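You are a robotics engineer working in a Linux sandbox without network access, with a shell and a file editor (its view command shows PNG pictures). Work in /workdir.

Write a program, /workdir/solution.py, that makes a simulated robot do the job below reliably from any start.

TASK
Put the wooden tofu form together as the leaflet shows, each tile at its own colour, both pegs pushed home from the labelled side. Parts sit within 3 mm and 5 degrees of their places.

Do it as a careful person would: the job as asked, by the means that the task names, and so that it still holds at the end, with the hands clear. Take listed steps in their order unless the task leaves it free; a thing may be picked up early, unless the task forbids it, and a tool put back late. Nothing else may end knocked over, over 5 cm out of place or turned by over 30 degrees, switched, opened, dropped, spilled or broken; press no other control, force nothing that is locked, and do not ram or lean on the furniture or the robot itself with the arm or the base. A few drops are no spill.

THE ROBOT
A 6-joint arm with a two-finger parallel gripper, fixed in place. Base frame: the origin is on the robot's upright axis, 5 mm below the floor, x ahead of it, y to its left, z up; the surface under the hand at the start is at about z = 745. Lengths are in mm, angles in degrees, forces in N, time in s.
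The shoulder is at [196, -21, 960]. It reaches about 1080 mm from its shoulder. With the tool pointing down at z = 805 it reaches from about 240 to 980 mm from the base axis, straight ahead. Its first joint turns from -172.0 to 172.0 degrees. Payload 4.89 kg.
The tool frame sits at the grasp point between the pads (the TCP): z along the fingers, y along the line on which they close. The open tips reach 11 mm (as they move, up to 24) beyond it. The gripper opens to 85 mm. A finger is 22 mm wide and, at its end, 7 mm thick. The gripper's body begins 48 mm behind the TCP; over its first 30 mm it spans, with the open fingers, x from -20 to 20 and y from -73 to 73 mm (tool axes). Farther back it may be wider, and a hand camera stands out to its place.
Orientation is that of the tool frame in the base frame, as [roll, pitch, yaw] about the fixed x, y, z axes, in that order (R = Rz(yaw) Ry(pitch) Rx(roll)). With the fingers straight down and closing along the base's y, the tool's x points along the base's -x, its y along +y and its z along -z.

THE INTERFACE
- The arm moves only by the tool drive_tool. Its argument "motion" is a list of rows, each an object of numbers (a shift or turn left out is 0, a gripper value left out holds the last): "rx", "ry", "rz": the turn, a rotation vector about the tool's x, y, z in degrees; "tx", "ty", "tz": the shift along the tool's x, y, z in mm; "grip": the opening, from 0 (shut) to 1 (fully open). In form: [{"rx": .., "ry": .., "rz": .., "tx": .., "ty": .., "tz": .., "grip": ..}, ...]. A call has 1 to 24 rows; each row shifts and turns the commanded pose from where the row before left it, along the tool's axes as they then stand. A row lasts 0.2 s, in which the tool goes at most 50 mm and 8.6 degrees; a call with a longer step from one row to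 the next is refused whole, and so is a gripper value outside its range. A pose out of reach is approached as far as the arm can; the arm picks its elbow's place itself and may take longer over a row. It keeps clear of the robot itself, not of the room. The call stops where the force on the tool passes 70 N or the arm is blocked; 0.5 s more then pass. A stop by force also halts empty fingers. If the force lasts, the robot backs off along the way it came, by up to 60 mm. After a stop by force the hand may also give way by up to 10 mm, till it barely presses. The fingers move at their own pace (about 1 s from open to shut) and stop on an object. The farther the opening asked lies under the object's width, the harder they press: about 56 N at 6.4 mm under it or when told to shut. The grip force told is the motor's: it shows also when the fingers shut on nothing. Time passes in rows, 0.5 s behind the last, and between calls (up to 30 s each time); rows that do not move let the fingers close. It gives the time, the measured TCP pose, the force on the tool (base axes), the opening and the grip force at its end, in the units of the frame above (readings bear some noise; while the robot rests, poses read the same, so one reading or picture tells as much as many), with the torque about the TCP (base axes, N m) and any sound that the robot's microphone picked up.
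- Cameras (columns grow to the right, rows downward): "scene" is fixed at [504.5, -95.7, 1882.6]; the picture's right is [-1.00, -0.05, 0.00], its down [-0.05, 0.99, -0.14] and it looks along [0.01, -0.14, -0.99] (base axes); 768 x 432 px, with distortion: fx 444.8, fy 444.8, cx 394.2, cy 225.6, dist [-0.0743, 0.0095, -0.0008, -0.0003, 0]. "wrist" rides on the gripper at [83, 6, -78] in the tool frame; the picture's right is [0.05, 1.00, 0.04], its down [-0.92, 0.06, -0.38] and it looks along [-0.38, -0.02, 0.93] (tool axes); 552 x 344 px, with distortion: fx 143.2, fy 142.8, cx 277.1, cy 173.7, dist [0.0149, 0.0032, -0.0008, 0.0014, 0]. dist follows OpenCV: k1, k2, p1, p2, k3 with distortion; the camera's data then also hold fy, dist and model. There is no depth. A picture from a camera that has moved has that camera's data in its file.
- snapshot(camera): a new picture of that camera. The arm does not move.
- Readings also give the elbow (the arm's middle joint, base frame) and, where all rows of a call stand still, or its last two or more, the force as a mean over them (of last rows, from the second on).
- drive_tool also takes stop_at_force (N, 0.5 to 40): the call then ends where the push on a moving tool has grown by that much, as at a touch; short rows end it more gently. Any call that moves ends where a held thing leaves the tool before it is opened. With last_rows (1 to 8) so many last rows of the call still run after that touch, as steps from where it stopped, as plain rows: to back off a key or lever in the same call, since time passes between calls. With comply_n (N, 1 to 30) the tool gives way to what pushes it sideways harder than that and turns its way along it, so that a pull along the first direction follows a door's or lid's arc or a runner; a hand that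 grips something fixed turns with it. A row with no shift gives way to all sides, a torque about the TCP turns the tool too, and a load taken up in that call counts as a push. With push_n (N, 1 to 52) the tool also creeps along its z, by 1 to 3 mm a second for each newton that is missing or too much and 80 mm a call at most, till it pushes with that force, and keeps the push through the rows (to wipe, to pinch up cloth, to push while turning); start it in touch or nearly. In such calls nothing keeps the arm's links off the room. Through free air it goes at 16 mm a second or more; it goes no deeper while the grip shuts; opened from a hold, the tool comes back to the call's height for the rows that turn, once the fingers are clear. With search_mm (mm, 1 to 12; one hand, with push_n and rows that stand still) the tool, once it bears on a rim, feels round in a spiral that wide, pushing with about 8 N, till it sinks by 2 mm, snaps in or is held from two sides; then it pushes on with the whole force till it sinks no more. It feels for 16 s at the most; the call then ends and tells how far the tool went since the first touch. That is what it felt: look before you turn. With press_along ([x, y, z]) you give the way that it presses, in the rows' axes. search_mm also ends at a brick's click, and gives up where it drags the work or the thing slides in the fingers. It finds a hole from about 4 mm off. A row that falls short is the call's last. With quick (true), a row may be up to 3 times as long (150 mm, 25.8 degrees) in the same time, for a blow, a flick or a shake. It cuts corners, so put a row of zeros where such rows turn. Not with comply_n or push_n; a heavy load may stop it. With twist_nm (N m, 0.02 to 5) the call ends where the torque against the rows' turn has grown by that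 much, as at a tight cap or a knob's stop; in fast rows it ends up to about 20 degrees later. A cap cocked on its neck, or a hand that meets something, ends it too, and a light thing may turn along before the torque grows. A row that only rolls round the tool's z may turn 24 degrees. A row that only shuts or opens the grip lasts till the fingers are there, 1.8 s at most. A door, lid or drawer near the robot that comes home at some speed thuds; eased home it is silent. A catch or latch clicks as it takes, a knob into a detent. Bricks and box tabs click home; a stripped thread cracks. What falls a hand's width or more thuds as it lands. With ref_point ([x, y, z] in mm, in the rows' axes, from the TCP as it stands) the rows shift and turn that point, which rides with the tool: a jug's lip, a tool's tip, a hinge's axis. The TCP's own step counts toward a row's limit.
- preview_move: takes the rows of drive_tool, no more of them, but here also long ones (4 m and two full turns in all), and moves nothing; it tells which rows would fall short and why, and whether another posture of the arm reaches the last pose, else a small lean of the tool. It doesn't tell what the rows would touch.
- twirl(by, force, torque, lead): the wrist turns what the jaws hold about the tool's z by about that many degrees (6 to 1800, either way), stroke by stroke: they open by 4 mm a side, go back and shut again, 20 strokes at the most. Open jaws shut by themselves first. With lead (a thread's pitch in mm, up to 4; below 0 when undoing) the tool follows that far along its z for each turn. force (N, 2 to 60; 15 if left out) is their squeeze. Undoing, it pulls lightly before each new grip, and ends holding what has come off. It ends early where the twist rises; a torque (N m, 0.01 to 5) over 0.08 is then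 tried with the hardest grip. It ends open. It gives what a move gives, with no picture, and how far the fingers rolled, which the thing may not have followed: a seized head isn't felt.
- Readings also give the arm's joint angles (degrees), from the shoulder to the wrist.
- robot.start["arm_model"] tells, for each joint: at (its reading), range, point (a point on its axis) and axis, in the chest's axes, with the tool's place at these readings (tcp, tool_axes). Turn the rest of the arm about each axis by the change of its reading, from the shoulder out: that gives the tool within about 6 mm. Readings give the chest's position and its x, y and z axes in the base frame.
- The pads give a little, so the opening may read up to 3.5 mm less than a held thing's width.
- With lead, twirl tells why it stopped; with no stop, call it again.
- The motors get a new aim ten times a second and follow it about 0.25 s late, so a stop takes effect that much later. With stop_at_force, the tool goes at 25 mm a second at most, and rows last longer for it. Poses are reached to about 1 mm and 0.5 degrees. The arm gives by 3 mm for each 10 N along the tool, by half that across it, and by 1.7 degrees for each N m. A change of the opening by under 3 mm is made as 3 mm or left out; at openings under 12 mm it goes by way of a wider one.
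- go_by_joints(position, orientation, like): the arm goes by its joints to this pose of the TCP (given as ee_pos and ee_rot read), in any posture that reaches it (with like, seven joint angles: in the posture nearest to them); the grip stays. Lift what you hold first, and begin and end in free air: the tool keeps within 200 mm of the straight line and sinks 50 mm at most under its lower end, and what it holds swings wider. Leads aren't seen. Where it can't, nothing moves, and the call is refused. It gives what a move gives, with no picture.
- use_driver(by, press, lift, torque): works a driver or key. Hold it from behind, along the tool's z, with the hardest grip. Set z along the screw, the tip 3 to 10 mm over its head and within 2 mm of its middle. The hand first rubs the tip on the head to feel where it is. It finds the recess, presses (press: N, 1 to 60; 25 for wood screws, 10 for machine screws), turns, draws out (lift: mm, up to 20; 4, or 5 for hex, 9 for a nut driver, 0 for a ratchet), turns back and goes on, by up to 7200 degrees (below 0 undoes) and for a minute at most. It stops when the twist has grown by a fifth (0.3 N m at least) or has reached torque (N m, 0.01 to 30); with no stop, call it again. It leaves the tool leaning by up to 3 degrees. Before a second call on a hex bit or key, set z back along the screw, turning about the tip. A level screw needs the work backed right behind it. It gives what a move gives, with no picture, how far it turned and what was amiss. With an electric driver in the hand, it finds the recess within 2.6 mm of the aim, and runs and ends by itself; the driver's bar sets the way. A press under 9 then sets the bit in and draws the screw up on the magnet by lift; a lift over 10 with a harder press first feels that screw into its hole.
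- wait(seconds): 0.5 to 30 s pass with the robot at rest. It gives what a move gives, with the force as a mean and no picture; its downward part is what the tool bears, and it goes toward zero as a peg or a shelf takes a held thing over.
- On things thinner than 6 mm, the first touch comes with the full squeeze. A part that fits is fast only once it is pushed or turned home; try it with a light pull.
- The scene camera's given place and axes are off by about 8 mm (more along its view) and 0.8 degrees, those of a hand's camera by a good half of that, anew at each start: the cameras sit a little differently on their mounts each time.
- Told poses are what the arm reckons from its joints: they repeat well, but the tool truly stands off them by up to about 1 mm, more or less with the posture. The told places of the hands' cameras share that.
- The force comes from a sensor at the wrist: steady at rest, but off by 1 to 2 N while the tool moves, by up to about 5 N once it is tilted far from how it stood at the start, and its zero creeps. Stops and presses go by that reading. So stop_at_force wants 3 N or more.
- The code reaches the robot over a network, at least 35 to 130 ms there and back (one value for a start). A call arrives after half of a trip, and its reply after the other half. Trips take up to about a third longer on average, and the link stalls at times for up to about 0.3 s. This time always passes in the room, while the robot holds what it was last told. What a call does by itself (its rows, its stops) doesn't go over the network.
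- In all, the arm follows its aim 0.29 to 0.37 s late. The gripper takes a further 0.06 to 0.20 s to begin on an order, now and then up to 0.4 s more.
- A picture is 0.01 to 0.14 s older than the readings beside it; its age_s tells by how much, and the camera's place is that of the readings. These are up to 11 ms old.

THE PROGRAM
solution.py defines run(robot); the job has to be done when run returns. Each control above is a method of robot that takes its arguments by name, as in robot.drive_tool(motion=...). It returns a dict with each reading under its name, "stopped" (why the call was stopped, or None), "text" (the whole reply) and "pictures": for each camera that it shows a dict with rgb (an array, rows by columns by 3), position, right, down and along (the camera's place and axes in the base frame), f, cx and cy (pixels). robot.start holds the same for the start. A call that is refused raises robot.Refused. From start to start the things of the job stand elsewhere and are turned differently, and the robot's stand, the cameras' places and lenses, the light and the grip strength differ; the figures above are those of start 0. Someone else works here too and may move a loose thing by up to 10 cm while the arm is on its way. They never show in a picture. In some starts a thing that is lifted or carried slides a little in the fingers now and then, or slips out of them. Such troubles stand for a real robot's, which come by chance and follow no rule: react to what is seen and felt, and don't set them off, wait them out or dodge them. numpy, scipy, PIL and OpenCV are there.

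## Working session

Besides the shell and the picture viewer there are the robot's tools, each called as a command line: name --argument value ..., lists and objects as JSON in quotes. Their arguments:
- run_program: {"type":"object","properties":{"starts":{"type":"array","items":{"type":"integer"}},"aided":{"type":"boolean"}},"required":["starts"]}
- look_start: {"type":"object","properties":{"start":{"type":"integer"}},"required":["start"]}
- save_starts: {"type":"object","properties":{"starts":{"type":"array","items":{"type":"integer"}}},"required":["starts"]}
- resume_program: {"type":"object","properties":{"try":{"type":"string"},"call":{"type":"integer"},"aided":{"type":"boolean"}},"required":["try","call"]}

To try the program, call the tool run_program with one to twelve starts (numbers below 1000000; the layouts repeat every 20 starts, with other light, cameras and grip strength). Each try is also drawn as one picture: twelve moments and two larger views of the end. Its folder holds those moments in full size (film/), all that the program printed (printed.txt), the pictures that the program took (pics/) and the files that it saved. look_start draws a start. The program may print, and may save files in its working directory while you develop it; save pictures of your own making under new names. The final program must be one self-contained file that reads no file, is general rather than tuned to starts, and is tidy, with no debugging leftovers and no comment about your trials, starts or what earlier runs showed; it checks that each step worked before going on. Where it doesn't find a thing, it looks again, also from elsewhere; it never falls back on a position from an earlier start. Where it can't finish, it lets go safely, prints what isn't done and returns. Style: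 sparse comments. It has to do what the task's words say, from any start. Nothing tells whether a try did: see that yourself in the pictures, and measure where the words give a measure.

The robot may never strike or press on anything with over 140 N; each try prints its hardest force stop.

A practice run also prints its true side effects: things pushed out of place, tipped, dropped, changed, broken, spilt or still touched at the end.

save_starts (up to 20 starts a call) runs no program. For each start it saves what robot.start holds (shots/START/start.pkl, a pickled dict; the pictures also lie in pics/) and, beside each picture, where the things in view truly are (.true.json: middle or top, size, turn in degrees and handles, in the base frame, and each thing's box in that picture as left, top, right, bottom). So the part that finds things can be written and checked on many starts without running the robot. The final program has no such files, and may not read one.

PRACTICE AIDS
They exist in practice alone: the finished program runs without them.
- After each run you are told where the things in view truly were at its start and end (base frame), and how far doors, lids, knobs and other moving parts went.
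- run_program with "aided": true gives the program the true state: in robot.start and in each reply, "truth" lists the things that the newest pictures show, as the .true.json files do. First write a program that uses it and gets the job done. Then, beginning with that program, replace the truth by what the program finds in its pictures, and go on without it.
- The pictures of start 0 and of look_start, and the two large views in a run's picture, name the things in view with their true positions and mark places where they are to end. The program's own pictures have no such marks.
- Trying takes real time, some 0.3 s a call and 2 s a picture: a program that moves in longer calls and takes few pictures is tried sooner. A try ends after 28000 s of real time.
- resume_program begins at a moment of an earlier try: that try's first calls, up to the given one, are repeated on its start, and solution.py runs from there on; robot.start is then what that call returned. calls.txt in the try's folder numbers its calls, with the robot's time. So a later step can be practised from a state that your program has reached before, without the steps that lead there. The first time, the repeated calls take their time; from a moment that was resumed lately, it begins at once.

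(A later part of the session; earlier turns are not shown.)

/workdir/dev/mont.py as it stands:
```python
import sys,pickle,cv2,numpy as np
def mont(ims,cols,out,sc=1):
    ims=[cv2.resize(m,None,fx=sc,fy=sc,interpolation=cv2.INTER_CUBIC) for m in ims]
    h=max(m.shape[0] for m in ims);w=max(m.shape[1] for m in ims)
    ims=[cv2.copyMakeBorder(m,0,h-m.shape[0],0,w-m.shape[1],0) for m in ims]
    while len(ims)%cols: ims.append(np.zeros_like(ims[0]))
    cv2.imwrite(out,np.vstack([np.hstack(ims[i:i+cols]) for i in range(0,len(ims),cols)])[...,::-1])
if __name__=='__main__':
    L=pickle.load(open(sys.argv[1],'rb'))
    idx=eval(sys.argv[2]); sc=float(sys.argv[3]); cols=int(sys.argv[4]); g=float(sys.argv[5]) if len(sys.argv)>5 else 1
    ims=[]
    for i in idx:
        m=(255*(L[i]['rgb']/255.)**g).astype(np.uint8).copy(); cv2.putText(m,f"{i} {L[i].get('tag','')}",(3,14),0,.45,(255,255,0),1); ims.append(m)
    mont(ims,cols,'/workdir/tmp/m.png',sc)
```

```bash
cd /workdir && cat src/e_bench.py src/f_grasp.py
```

```text
# ---------------------------------------------------------------- the bench

KIT = ([("bar", None, 1), ("side", None, 2), ("cross", None, 4), ("block", None, 3), ("peg", None, 2)]
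       + [("tile", colour, 1) for colour in TILE_COLOURS])
TABLE_ABOUT = 745.0
TRAVEL = 160.0


def note(*words):
    pass


def alike(a, b):
    return a.kind == b.kind and a.colour == b.colour


class Bench:
    """Knows where things are, and takes the hand about among them."""

    def __init__(self, robot):
        self.arm = Arm(robot)
        self.table = TABLE_ABOUT
        self.base = self.ground = self.held = self.lost = None
        self.width = 0.0
        self.loose, self.slots, self.shapes = [], [], {}

    @property
    def scale(self):
        return self.base.shape.scale

    def form(self):
        return [self.base] + [s.part.at(self.base.T @ s.seat) for s in self.slots if s.filled] if self.base else []

    def bodies(self, but=None):
        return self.form() + [b for b in self.loose if b is not but]

    def carried(self, tool):
        return [self.held.at(tool @ self.held.T)] if self.held else []

    def raised(self, T):
        """The pose above T at which the hand and its load pass over everything."""
        lowest = min([apply(T, hand_points(20))[:, 2].min()] + [b.foot for b in self.carried(T)])
        return self.arm.within_reach(shift(Z * max(0, self.table + TRAVEL - lowest)) @ T)

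    def drive(self, path, **options):
        stopped = self.arm.follow(path, **options)
        if self.held and stopped and "as much as was asked" not in stopped:
            note("stopped:", stopped)
            self.arm.rest()
        if self.held and self.arm.gap < self.width - 5:
            self.held, self.lost = None, self.arm.tool[:3, 3]
            raise Setback("it slipped out of the fingers")
        return stopped

    def move(self, T, step=45, **options):
        return self.drive(self.arm.line(self.arm.aim, T, step), **options)

    def travel(self, T, gap=None):
        """Up, and across at travel height till above T. Tells whether the arm got there."""
        arm = self.arm
        here, there = self.raised(arm.aim), self.raised(T)
        if self.drive(arm.line(arm.aim, here, 25) + arm.arc(here, there, 35 if self.held else 45)):
            raise Setback("the arm was stopped on its way")
        if gap is not None and abs(gap - arm.gap) > 1:
            arm.grip(gap)
        return apart(arm.tool, there) < 8

    def go(self, T, gap=None):
        """Travels, and comes down while feeling for anything in the way."""
        if self.travel(T, gap) and self.move(T, 20, stop_at_force=6):
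            raise Setback("the hand met something on its way down")
        if apart(self.arm.tool, T) > 4:
            raise Setback("the arm doesn't reach there")

    def look(self, point, distance, way, dip):
        """A picture of a point from travel height or above; way is measured from the arm's heading."""
        T = self.arm.facing(point, distance, heading(point - self.arm.shoulder) + way, dip)
        self.travel(T, None if self.held else OPEN)
        return self.arm.picture()

    def look_round(self, point, count=2, distance=230):
        side = 90 if wrap(heading(-self.arm.aim[:3, 0]) - heading(point - self.arm.shoulder)) > 0 else -90
        outward = unit((point - self.arm.shoulder) * [1, 1, 0])
        across = np.cross(Z, outward) * np.sign(side)
        spots = [(-85, 0, 70), (60, 30, 85), (0, -90, 75), (-30, 100, 88)]
        return [self.look(point + a * outward + b * across, distance, side, dip) for a, b, dip in spots[:count]]

    def on_table(self, way, radius):
        return np.r_[self.arm.shoulder[:2], self.table] + turn(Z * way)[:3, 0] * radius

    def sweep(self, middle, again=0):
        """Pictures of the whole work area, from other places each time."""
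        way = heading(middle - self.arm.shoulder)
        spots = [(480, a) for a in range(-60, 55, 22)] + [(760, a) for a in range(40, -50, -17)]
        return [self.look(self.on_table(way + a, r + (0, -90, 50)[again % 3]), 340, 90 if again % 2 else -90, 86)
                for r, a in spots]

    def find_base(self):
        """Finds the base, and on it measures the kit's scale and the hand camera's true place."""
        arm = self.arm
        scene = View(arm.robot.start["pictures"]["scene"], Lens())
        scene.lens.learn([scene])
        hint = detect_base([scene], arm.shoulder, 1000, self.table, (1.0,))
        start = heading(arm.tool[:3, 3] - arm.shoulder)
        ways = [heading(hint.centre - arm.shoulder)] if hint and hint.score > 0.9 else []
        ways += [start / 2, start / 2 - 45, start / 2 + 45] * 3
        for _ in range(9):
            way = ways.pop(0)
            views = [self.look(self.on_table(way + a, r), 360, -90, 86)
                     for r, a in ((500, -22), (500, 0), (500, 22), (720, 12), (720, -12))]
            arm.lens.learn(views)
            base = detect_base(views, arm.shoulder, 1000, self.table, (0.94, 1.0, 1.06))
            note("base", way, hint and hint.score, base and base.score)
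            if not base or base.score < 1.3:
                continue
            ways.insert(0, heading(base.centre - arm.shoulder))
            close = [self.look(apply(base.T, [x, 0, 40]), distance, turned, dip) for x, distance, turned, dip in
                     ((-50, 230, -150, 70), (50, 260, -85, 55), (-60, 230, -10, 85), (0, 270, 0, 50),
                      (-40, 260, 70, 55), (50, 230, 140, 70))]
            views = self.sweep(base.centre)
            arm.lens.learn(views)
            base = fit(base, close, FLAT * [1, 1, 3, 1, 1, 1], coarse=(14, 10, 6, 4, 3), calibrate=True)
            far = [v for v in best_views(base.centre, views, 6) if match(base, [v]) > 0.3]
            base = fit(base, close + far, FLAT, fine=(3, 2, 2, 1.5), calibrate=True)
            note("calibrated", base.score, len(far), base.shape.scale * 290, base.foot, unscrew(arm.lens.fix), ways[0])
            if base.score > 0.7 and len(far) > 2 and match(base, close[-1:]) > 0.6:
                self.base, self.table = base, base.foot
                self.shapes = {kind: Shape(kind, self.scale) for kind in DRAWINGS}
                return views + close
            arm.lens.fix = np.eye(4)
        raise Setback("the base was not found")

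    def take_stock(self, plan, heights=(0, TRAY, 2 * TRAY)):
        """Adds the parts that the plan's views show and that aren't surely accounted for."""
        floors = self.table + np.multiply(heights, self.scale)
        for fallen, least in ((False, 0.8), (True, 0.62)):
            for kind, colour, count in KIT:
                model = Body(self.shapes[kind], np.eye(4), colour)
                count -= sum(alike(b, model) for b in self.form() + self.carried(np.eye(4)))
                sure = [b for b in self.loose if b.score > 0.74]
                missing = count - sum(alike(b, model) for b in sure)
                if missing > 0:
                    new = detect(plan, model, floors, missing, self.form() + sure, fallen, least)
                    self.loose = [b for b in self.loose if not overlaps(b, [n for n in new if n.score > b.score])]
                    self.loose += [b for b in new if not overlaps(b, self.loose)]
                    for extra in sorted((b for b in self.loose if alike(b, model)), key=lambda b: -b.score)[count:]:
                        self.loose.remove(extra)
                    note("stock", fallen, *[w for b in new for w in (b.kind, b.score, b.up, b)]) if new and (fallen or len(plan.views) < 9) else 0

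    def review(self, views, spot, heights=(0, TRAY, 2 * TRAY)):
        """Brings what is known of the parts round a spot up to date."""
        for body in sorted(self.loose, key=lambda b: norm(b.centre - spot)):
            distance = norm(body.centre - spot)
            if distance < 110 + body.shape.size[0] / 2 and (distance < 1 or in_sight(body, views, self.bodies(body)) > 0.6):
                seen = refine_any_way(body, views, self.bodies(body))
                body.score = seen.score
                if seen.score > 0.6:
                    body.T = seen.T
                elif seen.score < 0.35:
                    self.loose.remove(body)
        self.take_stock(Plan(views, spot, 280), heights)

    def refit_base(self, views):
        """Follows the base's small shifts. False if it isn't about where it was."""
        others = self.form()[1:] + self.loose + self.carried(views[-1].tool)
        spread = [10, 10, 0.3, 0.02, 0.02, 5]
        fits = [fit(self.base, views, spread, others, coarse) for coarse in ((), (6, 4), (18, 12, 8, 5, 3))]
        base = max(fits, key=lambda b: agreement(b, views, others) - 0.01 * norm(b.centre - self.base.centre) ** 0.5)
        note("  base", base.score, agreement(base, views, others), unscrew(inv(self.base.T) @ base.T)[[0, 1, 2, 5]])
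        found = base.score > 0.55 and agreement(base, views, others) > 0.52
        if found:
            self.base = base
        return found

    def find_base_again(self):
        """Looks for a base that has been moved, with whatever is on it."""
        old = self.base
        for distance in (300, 360, 260):
            views = self.look_round(old.centre, 4, distance)
            plan = Plan(views, old.centre, 330, cell=4.0)
            for colour in ("warm", "dark"):
                for guess in plan.guesses(Body(old.shape, np.eye(4), colour), self.table, 3):
                    flipped = guess.T[:3, 0] @ old.T[:3, 0] < 0
                    self.base = old.at(guess.T @ turn(Z * 180 * flipped))
                    self.refit_base(views)
                    if self.refit_base(views):
                        return
        self.base = old
        raise Setback("the base was not found again")

    def find_part(self, model, ease):
        """The easiest loose part like the model, seen afresh, and the views of it."""
        sweeps = 0
        for _ in range(8):
            choice = [b for b in self.loose if alike(b, model) and b.score > 0.6]
            if self.lost is not None:
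                spot, self.lost = np.r_[self.lost[:2], self.table + 20], None
                views = self.look_round(spot, 4, 280)
                on_form = norm(spot - self.base.centre) < 260
                if on_form:
                    self.refit_base(views)
                self.review(views, spot, (0, 8, 16) + (26, 38, 52, 70, 90, 106) * int(on_form))
            elif choice:
                part = max(choice, key=ease)
                views = self.look_round(part.centre)
                self.review(views, part.centre)
                note("  seen", part.score, part.up, part.tilt, part.foot - self.table, part)
                if part in self.loose:
                    if part.score > 0.68:
                        return part, views
                    part.score = min(part.score, 0.5)
            else:
                sweeps += 1
                self.take_stock(Plan(self.sweep(self.base.centre, sweeps), self.base.centre, 750))
                if sweeps == 2:
                    self.lost = self.base.centre
        raise Setback("it was not found")

    def free_spot(self, part):
        """A bare place on the table for a part, with room for the hand round it."""
        middle = heading(self.base.centre - self.arm.shoulder)
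        spots = np.array([self.on_table(middle + a, r) for a in range(-60, 61, 2) for r in range(460, 801, 20)])
        things = np.concatenate([apply(b.T, b.shape.skin[::7]) for b in self.bodies(part)])
        room = np.minimum(self.ground.room(spots), norm(spots[:, None, :2] - things[:, :2], axis=2).min(1))
        needed = part.shape.size.max() / 2 + 60
        return spots[np.argmax(np.minimum(room, needed) + 0.1 * np.minimum(room, 160) - 0.05 * norm(spots - part.centre, axis=1))]


# ---------------------------------------------------------------- taking hold

Grasp = collections.namedtuple("Grasp", "cost T width")
Choice = collections.namedtuple("Choice", "cost grasp gap goal")

# Where a part can be pinched to turn it over: a point, the axis across, the width.
PINCHES = {
    "side": [((0, 0, 38), Y, 10), ((0, 0, 39), X, 49), ((0, 0, 25), Z, 50)],
    "cross": [((0, 0, 33), Y, 10), ((0, 1.5, 15), X, 49), ((0, -1.5, 15), X, 49), ((0, 0, 22), Z, 44)],
    "tile": [(Z * 6 + (X + Y - across) * d, across, 48.5) for across in (X, Y) for d in (0, -12, 12)],
    "block": [(Z * z, across, width) for across in (X, Y) for z, width in ((46, 18), (14, 48.5))],
    "bar": [((0, 0, 8), Y, 36), ((0, 9, 8), Z, 16), ((0, -9, 8), Z, 16)],
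    "peg": [((0, -19, 10), X, 16), ((0, -19, 9), Z, 18), ((0, 0, 4.5), Y, 56)],
}
# The axes that may point up when a part is put down. The bar is let go half over, and falls flat.
RESTS = {"side": [Z, Y, -Y], "cross": [Z, Y, -Y], "tile": [Z, X, -X, Y, -Y, -Z], "block": [Z, X, -X, Y, -Y],
         "bar": [Z, Z + Y, Z - Y], "peg": [Z, X, -X, Y]}


def grasps(part):
    """Grasps with which a part can be put into the form, in the part's frame."""
    scale, top = part.shape.scale, part.shape.size[2]
    both, four = (0, 180), (0, 90, 180, 270)
    width, places, depths, yaws, pitches = {
        "side": (10, (0, -12, 12, -60, 60), (20, 13), both, (0, -12, 12, -24, 24)),
        "cross": (10, (0, 35 + 14 / scale), (22, 15), both, (0, -15, 15)),
        "tile": (48.5, (0, -8, 8), (10.5, 7.5, 3.5), four, (0,)),
        "block": (18, (0,), (20,), four, (0, -15, 15)),
        "bar": (36, (-45, -30, -60, 0), (14, 9), both, (0, -12, 12)),
        "peg": (16, (23, -23), (15, 11), (-90, 90), (0, -15, 15, -30)),
    }[part.kind]
    for x, depth, yaw, pitch in itertools.product(places, depths, yaws, pitches):
        if part.kind != "peg" or x * yaw < 0:
            T = turn(Z * yaw) @ shift([x * scale, 0, top - depth * scale]) @ turn(Y * pitch) @ DOWN
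            cost = abs(x - places[0]) / 30 + 3 * (depths[0] / depth - 1) + abs(pitch) / 20
            yield Grasp(cost, T @ shift(-Z * tip_reach(width * scale)), width * scale)


def pinches(part):
    """Grasps from all sides, down to a pinch with the pads' corners."""
    scale = part.shape.scale
    for point, across, width in PINCHES[part.kind]:
        for pitch, roll, flip in itertools.product(np.arange(0, 360, 7.5), (0, -10, 10, -20, 20), (0, 180)):
            T = shift(np.multiply(point, scale)) @ turn(swing(Y, across)) @ turn(Y * pitch) @ turn(X * roll) @ turn(Z * flip)
            if angle(T[:3, 2], -part.T[2, :3]) < (30 if roll else 62):
                for cost, x, depth in ((0, 0, 11), (0.4, 0, 4.5), (0.8, 5, 5), (0.8, -5, 5), (1.6, 8.5, 2.5), (1.6, -8.5, 2.5)):
                    yield Grasp(cost + abs(roll) / 5, T @ shift([x, 0, depth - tip_reach(width * scale)]), width * scale)


def crowding(room):
    return max(0, 4 - room) ** 2 / 2


def between_pads(part):
    """A part in the tool's frame, once the pads have centred and squared it."""
    k = abs(part.T[1, :3]).argmax()
    part = part.at(about(Z * 15, turn(swing(part.T[:3, k], Y * np.sign(part.T[1, k])))) @ part.T)
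    return part.at(shift(-Y * part.centre[1]) @ part.T)


class Handler(Bench):
    """Picks parts up and puts them down."""

    def __init__(self, robot):
        super().__init__(robot)
        self.misses = []
        self.slack = 6.0

    def tightness(self, T, gap, bodies):
        """A cost for how near the hand comes to things and to the table."""
        points = np.r_[apply(T, hand_points(round(gap))), self.arm.wrist_points(T)]
        return crowding(min([self.ground.clearance(points) + 2.7] + [b.distance(points) for b in bodies]))

    def picking(self, part, grasp):
        """The cost of taking a part so, and the opening to come with."""
        arm, T = self.arm, part.T @ grasp.T
        if angle(T[:3, 2], -Z) > 62 or not (arm.reaches(T) and arm.reaches(shift(Z * 65) @ T)):
            return np.inf, 0
        cost, gap = min((self.tightness(T, grasp.width + extra, self.bodies()) + (16 - extra) / 15, grasp.width + extra)
                        for extra in (16, 7, 3.5))
        cost += self.tightness(T, grasp.width, []) + max(0, 40 - arm.posture(T)[1]) / 20
        for missed in self.misses:
            same_way = abs(missed[:3, 1] @ T[:3, 1]) > 0.95 and norm(missed[:2, 3] - T[:2, 3]) < 12
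            cost += 6 * (same_way and T[2, 3] < missed[2, 3] + 1)
        return cost, gap

    def choose(self, part, options):
        """The cheapest of the (cost, grasp, goal) options that suits both picking and placing, or None."""
        arm, picks, found = self.arm, {}, []
        things = [b.at(shift(-Z * 4) @ b.T) for b in self.bodies(part)]
        for cost, grasp, goal in sorted(options, key=lambda o: o[0]) + [(30, None, None)]:
            while found and found[0].cost <= min(cost, 30):
                best = found.pop(0)
                path = [arm.aim]
                for T in (part.T @ best.grasp.T, best.goal @ best.grasp.T):
                    here = self.raised(path[-1])
                    path += [here, *arm.arc(here, self.raised(T), 400, 70), T]
                if arm.can_follow(path[1:]):
                    return best
                note("  preview refused", best.cost)
            if cost >= 30:
                return None
            if id(grasp) not in picks:
                picks[id(grasp)] = self.picking(part, grasp)
            (picking, gap), T = picks[id(grasp)], goal @ grasp.T
            if picking < 30 and arm.reaches(T) and arm.reaches(shift(Z * (self.table + TRAVEL - part.at(goal).foot)) @ T):
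                cost += picking + abs(arm.posture(T)[2]) / 400 + self.tightness(T, grasp.width + 5, things)
                found = sorted(found + [Choice(cost, grasp, gap, goal)], key=lambda c: c.cost)

    def ways_to_turn(self, part):
        """Options for putting a part down on a free spot, nearer to upright than it lies now."""
        spot = self.free_spot(part)
        way = heading(spot - self.arm.shoulder)
        rests = [part.at(turn(X * 180 if up[2] < 0 else swing(up, Z))) for up in RESTS[part.kind]]
        for grasp, rest in itertools.product(pinches(part), rests):
            leans = [angle((b.T @ grasp.T)[:3, 2], -Z) for b in (part, rest)]
            off_upright = angle(rest.T[:3, 2], Z)
            if leans[1] < 62 and off_upright < angle(part.up, Z) + 1:
                lying = shift(-np.r_[rest.centre[:2], rest.foot]) @ rest.T
                drop = max(0, 1 - apply(lying @ grasp.T, hand_points(round(grasp.width)))[:, 2].min())
                cost = grasp.cost + off_upright / 12 + sum(np.square(leans)) / 2500 + 0.3 * drop
                for yaw in range(0, 360, 45) if drop < 9 else ():
                    goal = shift(spot + Z * drop) @ turn(Z * (way + yaw)) @ lying
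                    yield cost + 0.5 * (1 - (turn(Z * yaw) @ lying @ grasp.T)[0, 2]), grasp, goal

    def pick(self, part, views, choice):
        arm, grasp = self.arm, choice.grasp
        self.go(shift(Z * 35) @ part.T @ grasp.T, choice.gap)
        view = arm.picture()
        seen = refine(part, views + [view], self.bodies(part), (4, 3))
        note("  pre-grasp", match(seen, [view], self.bodies(part)), seen)
        if match(seen, [view], self.bodies(part)) < 0.5 or seen.score < 0.6:
            raise Setback("it is no longer where it was")
        part.T = seen.T
        target = part.T @ grasp.T
        above = shift(part.T[:3, :3] @ part.up * 28) @ target
        self.move(above, 20, stop_at_force=4)
        self.move(target, 3, stop_at_force=4)
        self.misses.append(arm.tool)
        note("  at grasp", unscrew(inv(target) @ arm.tool))
        there = norm(arm.tool[:3, 3] - target[:3, 3]) < 2.5
        if there:
            arm.grip(0)
        note("  gap", arm.gap, grasp.width, arm.reply["finger_force"], arm.force)
        if not (there and -4.5 < arm.gap - grasp.width < 1.5):
            arm.grip(choice.gap)
            self.move(above, 6)
            raise Setback("the fingers didn't close on it" if there else "the fingers met something beside it")
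        self.misses = []
        self.loose.remove(part)
        self.held = between_pads(part.at(inv(arm.tool) @ part.T))
        self.width, self.slack = grasp.width, min(6, choice.gap - grasp.width)
        self.move(shift(Z * 15) @ arm.aim, 5)
        self.move(shift(Z * 50) @ arm.aim, 15)

    def refit_held(self, view):
        """Measures how the part sits in the fingers, where it may have slid."""
        hand = [view.from_hand()]
        others = [b.at(inv(view.tool) @ b.T) for b in self.form()]
        pads = Z * (tip_reach(self.arm.gap) - 8)
        options = dict(others=others, resting=False, pivot=pads)
        fine = (5, 4, 3, 2, 2)
        fits = {fit(self.held, hand, [0.5, 0.5, 0.02, 0.02, 0.02, 0.4], **options): 0.15,
                fit(self.held, hand, [0.5, 0.5, 5, 0.02, 0.3, 0.4], coarse=(6,), fine=fine, **options): 0.09}
        fits.update({fit(self.held, hand, [8, 0.5, 8, 0.02, 12, 0.4], coarse=coarse, fine=fine, **options): 0
                     for coarse in ((8, 5), (24, 16, 10, 6))})
        note("  held", int(np.argmax([agreement(b, hand, others, False) + fits[b] for b in fits])), *[w for b in fits for w in ("|", agreement(b, hand, others, False), unscrew(about(-pads, b.T @ inv(self.held.T)))[[0, 1, 2, 4, 5]])])
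        self.held = max(fits, key=lambda b: agreement(b, hand, others, False) + fits[b])

    def let_go(self):
        self.held = None
        self.arm.grip(self.width + self.slack)
        self.move(self.arm.aim @ shift(-Z * 28), 4)

    def put_down(self, goal=None):
        """Puts the held part on the table; if no pose is given, on a free spot and as it hangs."""
        arm = self.arm
        if goal is None:
            part = self.carried(arm.tool)[0].levelled()
            goal = shift(self.free_spot(part) - np.r_[part.centre[:2], part.foot]) @ part.T
        self.travel(goal @ inv(self.held.T))
        self.refit_held(arm.picture())
        T = goal @ inv(self.held.T)
        self.go(shift(Z * 14) @ T)
        self.move(shift(-Z * 5) @ T, 1.3, stop_at_force=3.5)
        part = self.carried(arm.tool)[0]
        note("  put down", part.foot - self.table, part.up, part.tilt, arm.force)
        part.score = 0.7
        self.loose.append(part)
        self.let_go()

    def pattern_up(self):
        """Whether the held tile's upper face bears the pattern. A faint one is looked at in changing light."""
        arm, total, best = self.arm, 0, 0
        spot = self.free_spot(self.carried(arm.tool)[0])
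        for way in (None, -100, -50, 0, 50, 100):
            if way is not None:
                self.travel(shift(spot) @ turn(Z * (heading(spot - arm.shoulder) + way)) @ DOWN)
            view = arm.picture()
            self.refit_held(view)
            lines = relief(self.held, view.from_hand())
            total = total + lines / lines.std()
            best = max(best, standout(lines) / 1.2, standout(total))
            note("  relief", standout(lines), standout(total))
            if best > 6:
                break
        if best > min(4.8, self.held.relief_below):
            return True
        self.held = self.held.turned(X * 180)
        self.held.relief_below = best if self.held.relief_below == np.inf else 0
        return False
```

```bash
cd /workdir && cat src/g_job.py dev/hook.py dev/build.sh dev/ld.py dev/resume.py
```

```text
# ---------------------------------------------------------------- assembly


class BaseMoved(Setback):
    pass


class Slot:
    """A part's place in the base's frame.

    On its way down the part may catch on rims, at these heights over its place. A part with two ends,
    span apart, goes in with one of them lower by lean, so that they find their way one at a time.
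    """

    def __init__(self, name, shape, place, rims=(), span=0, lean=0, yaw=0, colour=None):
        self.name, self.span, self.lean = name, span * shape.scale, lean
        self.seat = self.aim = shift(np.multiply(place, shape.scale)) @ turn(Z * yaw)
        self.part = Body(shape, self.seat, colour)
        self.rims = np.multiply(rims, shape.scale)
        self.turns = [turn(Z * a) for a in range(0, 360, PERIOD[shape.kind])]
        self.filled = False


def make_slots(shapes, colours):
    """The places in the leaflet's order."""
    scale = shapes["base"].scale
    slots = [Slot("mould side", shapes["side"], (0, y, 20), [6], 210, 7) for y in (30, -30)]
    for i in (0, 2, 1):
        slot = Slot(colours[i] + " tile", shapes["tile"], (CELLS[i], 0, 20), [44], colour=colours[i])
        # Tiles are let go at the ribs' height. The hand is too wide to go down beside a post,
        # so the outer ones are laid on the inner rib and then slid off it.
        slot.aim = shift([np.sign(CELLS[i]) * (117 * scale - 71), 0, 26 * scale])
        slots.append(slot)
    slots += [Slot("cross board", shapes["cross"], (RIBS[i], 0, 26), [44, 22], 60, 5, yaw=90) for i in (1, 2, 0, 3)]
    slots += [Slot("press block", shapes["block"], (x, 0, 32), [38]) for x in CELLS]
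    slots += [Slot("press bar", shapes["bar"], (0, 0, 90), [40], 256, 8)]
    return slots + [Slot("locking peg", shapes["peg"], (x, 2, 106.6)) for x in POSTS]


def spiral(n):
    return turn(Z * 137.5 * n)[:3, 0] * 0.36 * np.sqrt(n)


class Assembler(Handler):

    def off_seat(self, slot, part):
        """A part's shift and turn away from its place."""
        return min((unscrew(inv(self.base.T @ slot.seat) @ part.T @ T) for T in slot.turns), key=norm)

    def seated(self, slot, part):
        off = self.off_seat(slot, part)
        return part.score > 0.45 and norm(off[:3]) < 2.7 and norm(off[3:]) < 3.8

    def ways_in(self, slot, part):
        return [(grasp.cost, grasp, self.base.T @ slot.aim @ T) for grasp in grasps(part) for T in slot.turns]

    def ease(self, slot, part):
        """Parts that lie on the form are taken first, then those that are best seen and reached."""
        in_the_way = (abs(apply(inv(self.base.T), part.centre)) < self.base.shape.size / 2)[:2].all()
        choice = self.choose(part, self.ways_in(slot, part))
        return 100 * in_the_way + 5 * part.score - (choice.cost if choice else 30)

    def sight(self):
        """Measures the held part and the base in one picture."""
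        view = self.arm.picture()
        self.refit_held(view)
        if not self.refit_base([view]):
            raise BaseMoved("the base is no longer where it was")

    def holding_at(self, T):
        """The tool pose that has the held part at a pose in the base's frame."""
        return self.base.T @ T @ inv(self.held.T)

    def short_of(self, goal, point):
        """How far a point of the held part is from its place, in the base's axes."""
        return apply(inv(self.base.T) @ self.arm.tool @ self.held.T, point) - apply(goal, point)

    def lower(self, slot, goal):
        """Lowers the held part into its place, feeling round for the opening wherever it catches."""
        arm, rim = self.arm, slot.rims[-1]
        first = X * slot.span / 2 * np.sign(self.held.T[0, 0])

        def tool(height, offset=0):
            drop = np.clip(height - rim + 3, -slot.lean, slot.lean)
            lean = about(-first, turn(swing(first, 2 * first - Z * drop)))
            return self.holding_at(shift(Z * height + offset) @ goal @ lean)

        height = lowest = hover = slot.rims[0] + slot.lean + 5
        self.travel(tool(hover))
        self.sight()
        self.go(tool(hover + 3))
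        misses = 0
        for attempt in range(27):
            if attempt % 3 == 0:
                self.sight()
            offset = spiral(misses)
            self.move(tool(height, offset), 4, stop_at_force=8)
            arm.align(tool(height, offset), apply(self.held.T, first if height > rim + slot.lean else -first))
            note("  aligned", self.short_of(goal, first), self.short_of(goal, -first), offset[:2])
            self.drive([tool(h, offset) for h in np.arange(height, rim - 6, -1.3)], stop_at_force=3.5)
            height = self.short_of(goal, -first)[2]
            note("  feel", attempt, self.short_of(goal, first), self.short_of(goal, -first), arm.force, arm.torque)
            if height < rim - 2.7:
                near = self.holding_at(shift(Z * min(4, height)) @ goal)
                if not self.move(near, 3, stop_at_force=8) and slot.part.kind == "tile":
                    arm.align(near, self.held.T[:3, 3])
                self.move(self.holding_at(shift(Z * -2.5) @ goal), 1.3, stop_at_force=5)
                height = self.short_of(goal, 0 * first)[2]
                note("  seated", self.short_of(goal, first), self.short_of(goal, -first), arm.force, arm.torque)
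                if height < 2.8:
                    return True
            misses = 0 if height < lowest - 3 and attempt else misses + 1
            lowest = min(lowest, height)
            back = max(height + 2.5, hover if attempt % 9 == 8 else rim + 2.5)
            self.drive([tool(h, offset) for h in np.linspace(height, back, int((back - height) / 3) + 2)[1:]])
            height = back
        return False

    def push_peg(self, slot, goal):
        """Takes the height of the peg's tip by touching the post's top, and pushes it in till the base gives way."""
        arm, scale = self.arm, self.scale
        tip, entry, top = Y * 26 * scale, 38 * scale, 130 * scale - goal[2, 3]

        def tool(short, height):
            return self.holding_at(shift([0, -short, height]) @ goal)

        def push(short, height, force):
            self.move(tool(short, height), 1.5, stop_at_force=force)
            note("  pushed", self.short_of(goal, tip), arm.force @ self.base.T[:3, :3], bool(arm.reply["stopped"]))
            self.sight()
            note("  peg at", self.short_of(goal, tip))
            return -self.short_of(goal, tip)[1]

        for _ in range(2):
            self.travel(tool(entry + 15, top))
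            self.sight()
            self.go(tool(entry - 12, top + 9))
            if not self.move(tool(entry - 12, top - 7), 0.8, stop_at_force=3):
                continue
            note("  touch", self.short_of(goal, tip)[2] - top, arm.force @ self.base.T[:3, :3])
            self.held.T = shift(arm.tool[2, :3] * (top - self.short_of(goal, tip)[2])) @ self.held.T
            self.drive([tool(entry - 12, top + 4), tool(entry + 4, top + 4)])
            for lift in (0.2, 0.7, -0.3, 1.2, -0.8):
                self.move(tool(entry + 4, lift), 4, stop_at_force=6)
                self.sight()
                arm.align(tool(entry + 3, lift), apply(self.held.T, tip), self.base.T[:3, 1])
                note("  aligned", self.short_of(goal, tip))
                before, short = np.inf, push(entry - 10, lift, 4)
                if short < entry - 3:
                    while 1 < short < before - 5:
                        before, short = short, push(max(short - 9, -0.5), 0.2, 9)
                    if short < entry - 4.5:
                        return True
            self.move(tool(entry + 8, 0), 4)
        return False

    def squeeze_peg(self, slot, out):
        """Presses a peg home with one finger behind the post, so that the loose base isn't pushed away."""
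        arm, scale = self.arm, self.scale
        post = self.base.T @ shift([slot.seat[0, 3], 8 * scale, 0])
        hands = [turn(Z * yaw) @ DOWN for yaw in (0, 180)]
        hand = min(hands, key=lambda T: abs(arm.posture(post @ T)[2]))

        def astride(span, gap, tips):
            return post @ shift(Z * tips) @ turn(X * 2) @ shift([0, -span / 2, tip_reach(gap)]) @ hand

        span = 34 * scale + out
        # First low, till the peg's tip meets the finger behind the hole; then with that finger above the hole.
        for end, tips in ((56 * scale, 111 * scale), (34 * scale, 116.3 * scale + 2)):
            if end > 50 * scale and span < end + 2:
                continue
            self.go(astride(span, span + 9, tips), span + 9)
            stalls = 0
            while stalls < 2:
                before = arm.gap
                gap = max(before - 4.5 - 3 * stalls, end - 6)
                span = max(min(span, before - 3.5), end)
                self.drive([astride(span, max(span, before - 3.5), tips)] * 3, gap=gap)
                stalls = stalls + 1 if arm.gap > before - 1 else 0
                note("  squeeze", gap, arm.gap, end, arm.reply["finger_force"], arm.force @ self.base.T[:3, :3])
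            span = arm.gap
            arm.grip(span + 9)
        return abs(span - 34 * scale) < 2

    def slide_tile(self, slot, x):
        """Pushes a tile that lies on a rib, with its middle at x, into its cell with the shut fingers."""
        way = np.sign(slot.seat[0, 3] - x)
        hands = [turn(Z * yaw) @ DOWN for yaw in (90, -90)]
        hand = min(hands, key=lambda T: abs(self.arm.posture(self.base.T @ slot.seat @ T)[2]))

        def behind(x, lead):
            place = [x - way * (24.25 * self.scale + 7.5 + lead), 0, 33.5 * self.scale + tip_reach(0)]
            return self.base.T @ shift(place) @ hand

        self.go(behind(x, 5), 0)
        self.move(behind(slot.seat[0, 3], -2), 1.5, stop_at_force=4)
        note("  slid", unscrew(inv(behind(slot.seat[0, 3], 0)) @ self.arm.tool)[:3])
        self.move(shift(self.base.T[:3, 0] * -3 * way) @ self.arm.aim)

    def locate(self, slot, count):
        """Looks how the part at a slot lies."""
        for _ in range(2):
            views = self.look_round(apply(self.base.T, slot.seat[:3, 3] * [0.6, 0, 1]), count)
            slot.filled = True
            try:
                if self.refit_base(views):
                    break
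                self.find_base_again()
            finally:
                slot.filled = False
        faults = {"peg": [shift(-Y * out) for out in range(5, 36, 6)],
                  "tile": [shift([-2 * s, 0, 3]) @ turn(Y * 7 * s) for s in (-1, 1)]}.get(slot.part.kind, [shift(Z * 5)])
        others, fits = self.bodies(), []
        for fault in [np.eye(4)] + faults:
            part = fit(slot.part.at(self.base.T @ slot.seat @ fault), views, [3] * 6, others, fine=(4, 3, 2, 2))
            fits.append((part.score + agreement(part, views, others) + 0.1 * (not fits), part))
        note("  merits", np.array([f[0] for f in fits]))
        return max(fits, key=lambda f: f[0])[1]

    def confirm(self, slot):
        """Checks that a part sits in its place; tiles and pegs are helped along till they do."""
        for attempt in range(5):
            part = self.locate(slot, 4 if attempt else 2)
            off = self.off_seat(slot, part)
            note("  inspect", part.score, off, part)
            if self.seated(slot, part):
                slot.filled = True
                return
            if part.score > 0.6 and part.kind == "peg" and -37 * self.scale < off[1] < -1.5 and norm(off[[0, 2]]) < 4:
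                self.squeeze_peg(slot, -off[1])
            elif part.score > 0.6 and part.kind == "tile" and 3.5 < abs(off[4]) < 14 and off[4] * slot.seat[0, 3] >= 0:
                self.slide_tile(slot, slot.seat[0, 3] - np.sign(off[4]) * max(abs(off[0]), 1))
            elif attempt:
                break
        self.lost = part.centre
        raise Setback("it doesn't sit in its place")

    def insert(self, slot, goal):
        put = self.push_peg if slot.part.kind == "peg" else self.lower
        for tries_left in (2, 1, 0):
            try:
                went_in = put(slot, goal)
                break
            except Setback as why:
                note("  insert:", why)
                if not (self.held and tries_left):
                    raise
                if isinstance(why, BaseMoved):
                    self.find_base_again()
        if not went_in:
            raise Setback("it doesn't go in")
        out = -self.short_of(goal, 0 * Y)[1]
        self.let_go()
        if slot.part.kind == "peg":
            self.squeeze_peg(slot, max(out, 0))
        elif slot.part.kind == "tile" and slot.seat[0, 3]:
            self.slide_tile(slot, slot.aim[0, 3])

    def work_on(self, slot):
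        """Puts a part into the slot or, if none lies ready for that, brings one nearer to being so."""
        note(slot.name)
        if self.held:
            self.put_down()
        part, views = self.find_part(slot.part, lambda b: self.ease(slot, b))
        if self.seated(slot, part):
            self.loose.remove(part)
            return self.confirm(slot)
        direct = self.choose(part, self.ways_in(slot, part))
        if not direct or direct.cost > 9:
            detour = self.choose(part, self.ways_to_turn(part))
            if detour and (not direct or detour.cost < direct.cost - 5):
                note("  detour", detour.cost, detour.gap, unscrew(detour.grasp.T), [angle((T @ detour.grasp.T)[:3, 2], -Z).round() for T in (part.T, detour.goal)], detour.goal[2, :3], detour.goal[:3, 3])
                self.pick(part, views, detour)
                return self.put_down(detour.goal)
        if not direct:
            raise Setback("there is no room to take it")
        note("  plan", direct.cost, direct.gap, direct.grasp.T[:3, 3], angle(direct.grasp.T[:3, 2], -Z))
        goal = inv(self.base.T) @ direct.goal
        self.pick(part, views, direct)
        if part.kind == "tile" and not self.pattern_up():
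            return self.put_down()
        self.insert(slot, goal)
        self.confirm(slot)

    def survey(self):
        views = self.find_base()
        shown = label_colours(self.base, views)
        order = max(itertools.permutations(range(3)), key=lambda p: shown[range(3), p].sum())
        self.slots = make_slots(self.shapes, [TILE_COLOURS[i] for i in order])
        plan = Plan(views, self.base.centre, 750)
        self.ground = Ground(plan, self.table, self.scale)
        self.take_stock(plan)
        note("stock", *[f"{b.kind[:2]}{b.score * 100:.0f}" for b in self.loose])

    def assemble(self):
        self.survey()
        for slot in self.slots:
            for _ in range(14):
                if slot.filled:
                    break
                try:
                    self.work_on(slot)
                except (Setback, self.arm.robot.Refused) as why:
                    print(f"{slot.name}: {why}")
            if not slot.filled:
                return

    def withdraw(self):
        """Puts down whatever is still held, and takes the hand clear."""
        if self.held:
            try:
                self.put_down()
            except Setback:
                self.move(shift(Z * (self.table - self.arm.aim[2, 3])) @ self.arm.aim, 4, stop_at_force=4)
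                self.let_go()
        self.move(self.raised(self.arm.aim), 25)


def run(robot):
    job = Assembler(robot)
    for step in (job.assemble, job.withdraw):
        try:
            step()
        except (Setback, robot.Refused) as why:
            print(f"Stopped: {why}")
    left = [slot.name for slot in job.slots if not slot.filled] if job.slots else ["all parts"]
    print("Not in place: " + ", ".join(left) if left else "The tofu form is put together.")


import pickle, time, traceback
np.set_printoptions(suppress=True, precision=2, linewidth=200)
_L = dict(log=[], notes=[], truth=None)
_job = [None]
def _cmp(b):
    tr = [t for t in _L['truth'] or [] if b.kind in t['name']]
    if not tr: return ''
    t = min(tr, key=lambda t: norm(t['centre'] - b.centre))
    return f"[vs truth {apply(b.T, Z * b.shape.size[2] / 2) - t['centre']} y{wrap(heading(b.T[:3, 0]) - t['yaw'], PERIOD[b.kind]):.1f} t{b.tilt:.0f}/{t['tilt']}]"
def note(*w):
    s = ' '.join(f'{x:.2f}' if isinstance(x, (float, np.floating)) else _cmp(x) if isinstance(x, Body) else str(x).replace('np.float64', '') for x in w)
    _L['notes'].append(f"{_job[0].arm.reply['clock']:.0f}s p{len(_L['log']) - 1} " + ' '.join(s.split()).join(['  ' * s.startswith(' '), '']))
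_print = print
def print(*w):
    note('PRINT', *w); _print(*w)
_picture = Arm.picture
def _pic(self):
    v = _picture(self); j = _job[0]
    f = lambda b: (b.kind, b.colour, b.T, b.shape.scale)
    _L['log'].append(dict(v.data, tool=v.tool, gap=v.gap, fix=self.lens.fix, white=self.lens.white, hue=dict(self.lens.hue), truth=_L['truth'],
                          bodies=[f(b) for b in j.bodies()], held=j.held and f(j.held), tag=''))
    return v
Arm.picture = _pic
class _Spy:
    def __init__(s, r): s.r = r; s.start = r.start; s.Refused = r.Refused
    def __getattr__(s, n):
        def call(**k):
            o = getattr(s.r, n)(**k)
            if o.get('truth') and n == 'snapshot': _L['truth'] = o['truth']
            for l in o['text'].splitlines():
                if 'sound' in l or 'heard' in l: note('SOUND', l)
            return o
        return call
_init = Bench.__init__
def _i(self, r): _job[0] = self; _init(self, r)
Bench.__init__ = _i
_run = run
def run(robot):
    t = time.time()
    try: _run(_Spy(robot))
    except Exception: print(traceback.format_exc()[-700:])
    _print('filled', sum(s.filled for s in _job[0].slots), 'real', round(time.time() - t), 'cpu', round(time.process_time()))
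    open('notes.txt', 'w').write('\n'.join(_L['notes']) + '\n')
    for l in _L['log']: l['rgb'] = None
    pickle.dump(_L, open('log.pkl', 'wb'))
RESUME = None
if RESUME:
    def _assemble(self):
        l = pickle.loads(RESUME[0])
        L = self.arm.lens; L.fix, L.white, L.hue = l['fix'], l['white'], l['hue']
        sc = l['bodies'][0][3]
        self.shapes = {k: Shape(k, sc) for k in DRAWINGS}
        B = [Body(self.shapes[k], T, c) for k, c, T, _ in l['bodies']]
        self.base = B[0]; self.table = self.base.foot
        self.slots = make_slots(self.shapes, TILE_COLOURS)
        n = 0
        for s in self.slots:
            s.filled = any(alike(b, s.part) and norm(b.T[:3, 3] - (self.base.T @ s.seat)[:3, 3]) < 4 for b in B[1:]); n += s.filled
        self.loose = B[1 + n:]
        if l['held']: self.held = Body(self.shapes[l['held'][0]], l['held'][2], l['held'][1])
    Assembler.survey = _assemble
cd /workdir; cat src/*.py > solution.py; [ "$1" = dev ] && cat dev/hook.py >> solution.py; python3 -c "import solution"; rm -rf __pycache__
import os;os.environ['OMP_NUM_THREADS']='1'
import sys,pickle,time,glob
sys.path.insert(0,'/workdir/dev')
exec(''.join(open(f).read() for f in sorted(glob.glob('/workdir/src/*.py'))))
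np.set_printoptions(suppress=True,precision=2,linewidth=170)
from mont import mont
def load(run):
    run=sorted(glob.glob(f'/workdir/runs/{run}*'))[0]
    d=pickle.load(open(run+'/log.pkl','rb'));pics=sorted(glob.glob(run+'/pics/*_wrist.png'),key=lambda p:int(os.path.basename(p).split('_')[0]))[-len(d['log']):]
    lens=Lens();last=d['log'][-1];lens.fix,lens.white,lens.hue=last['fix'],last['white'],last['hue']
    V=[];sh={}
    def B(t):
        k=(t[0],t[3])
        if k not in sh: sh[k]=Shape(*k)
        return Body(sh[k],t[2],t[1])
    for l,p in zip(d['log'],pics):
        l['rgb']=cv2.imread(p)[...,::-1];v=View(l,lens,l['tool'],l['gap']);v.bodies=[B(t) for t in l['bodies']];v.held=l['held'] and B(l['held']);v.truth=l['truth'];v.file=p;V.append(v)
    return V
def overlay(v,bodies=None,sc=2,at=None,half=70):
    if bodies is None: bodies=v.bodies+([v.held.at(v.tool@v.held.T)] if v.held else [])
    m=cv2.resize((255*(v.image/255.)**.7).astype(np.uint8),None,fx=sc,fy=sc,interpolation=cv2.INTER_CUBIC)
    for b in bodies:
        P=apply(b.T,b.shape.sharp+.1*(b.shape.one+b.shape.other))
        for x,y in ((v.project(P[v.shows(P,bodies)])+.5)*sc-.5).round().astype(int): m[y,x]=(0,255,255)
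    if at is not None:
        x,y=np.clip(v.project(at),half,v.size-half).astype(int)*sc;m=m[y-half*sc:y+half*sc,x-half*sc:x+half*sc]
    return m
def classes(v):
    C=dict(red=(255,0,0),yellow=(255,255,0),light=(255,190,130),dark=(130,50,20),green=(0,200,0),blue=(60,120,255),black=(255,0,255),bare=(120,120,120))
    return np.clip(sum(v.mask(k)[...,None]*np.array(c) for k,c in C.items()),0,255).astype(np.uint8)
if __name__=='__main__':
    V=load(sys.argv[1]);sc=int(os.environ.get('SC',2))
    mont([overlay(V[int(i)],[] if os.environ.get('RAW') else None,sc) for i in sys.argv[2:]],int(os.environ.get('C',2)),'/workdir/tmp/o.png',1)
# usage: resume.py RUN PICTURE_INDEX : builds dev solution that takes its state from that picture; prints the call number
import sys,pickle,glob,os
os.system('sh /workdir/dev/build.sh dev')
run=sorted(glob.glob(f'/workdir/runs/{sys.argv[1]}*'))[0];d=pickle.load(open(run+'/log.pkl','rb'));i=int(sys.argv[2])
pics=sorted(glob.glob(run+'/pics/*_wrist.png'),key=lambda p:int(os.path.basename(p).split('_')[0]))[-len(d['log']):]
l={k:d['log'][i][k] for k in ('fix','white','hue','bodies','held')}
s=open('/workdir/solution.py').read().replace('RESUME = None','RESUME = '+repr((pickle.dumps(l),)))
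open('/workdir/solution.py','w').write(s+''.join(open(f).read() for f in sys.argv[3:]))
print(os.path.basename(run),[c for c in open(run+'/calls.txt') if 'snapshot' in c][i-len(d['log'])])
```

```bash
cd /workdir && sh dev/build.sh dev && ls runs | tail -3 && df -h . | tail -1
```

```text
012_start8
012_start9
013_start7
/dev/vda        252G  2.2G   80G   3% /
```

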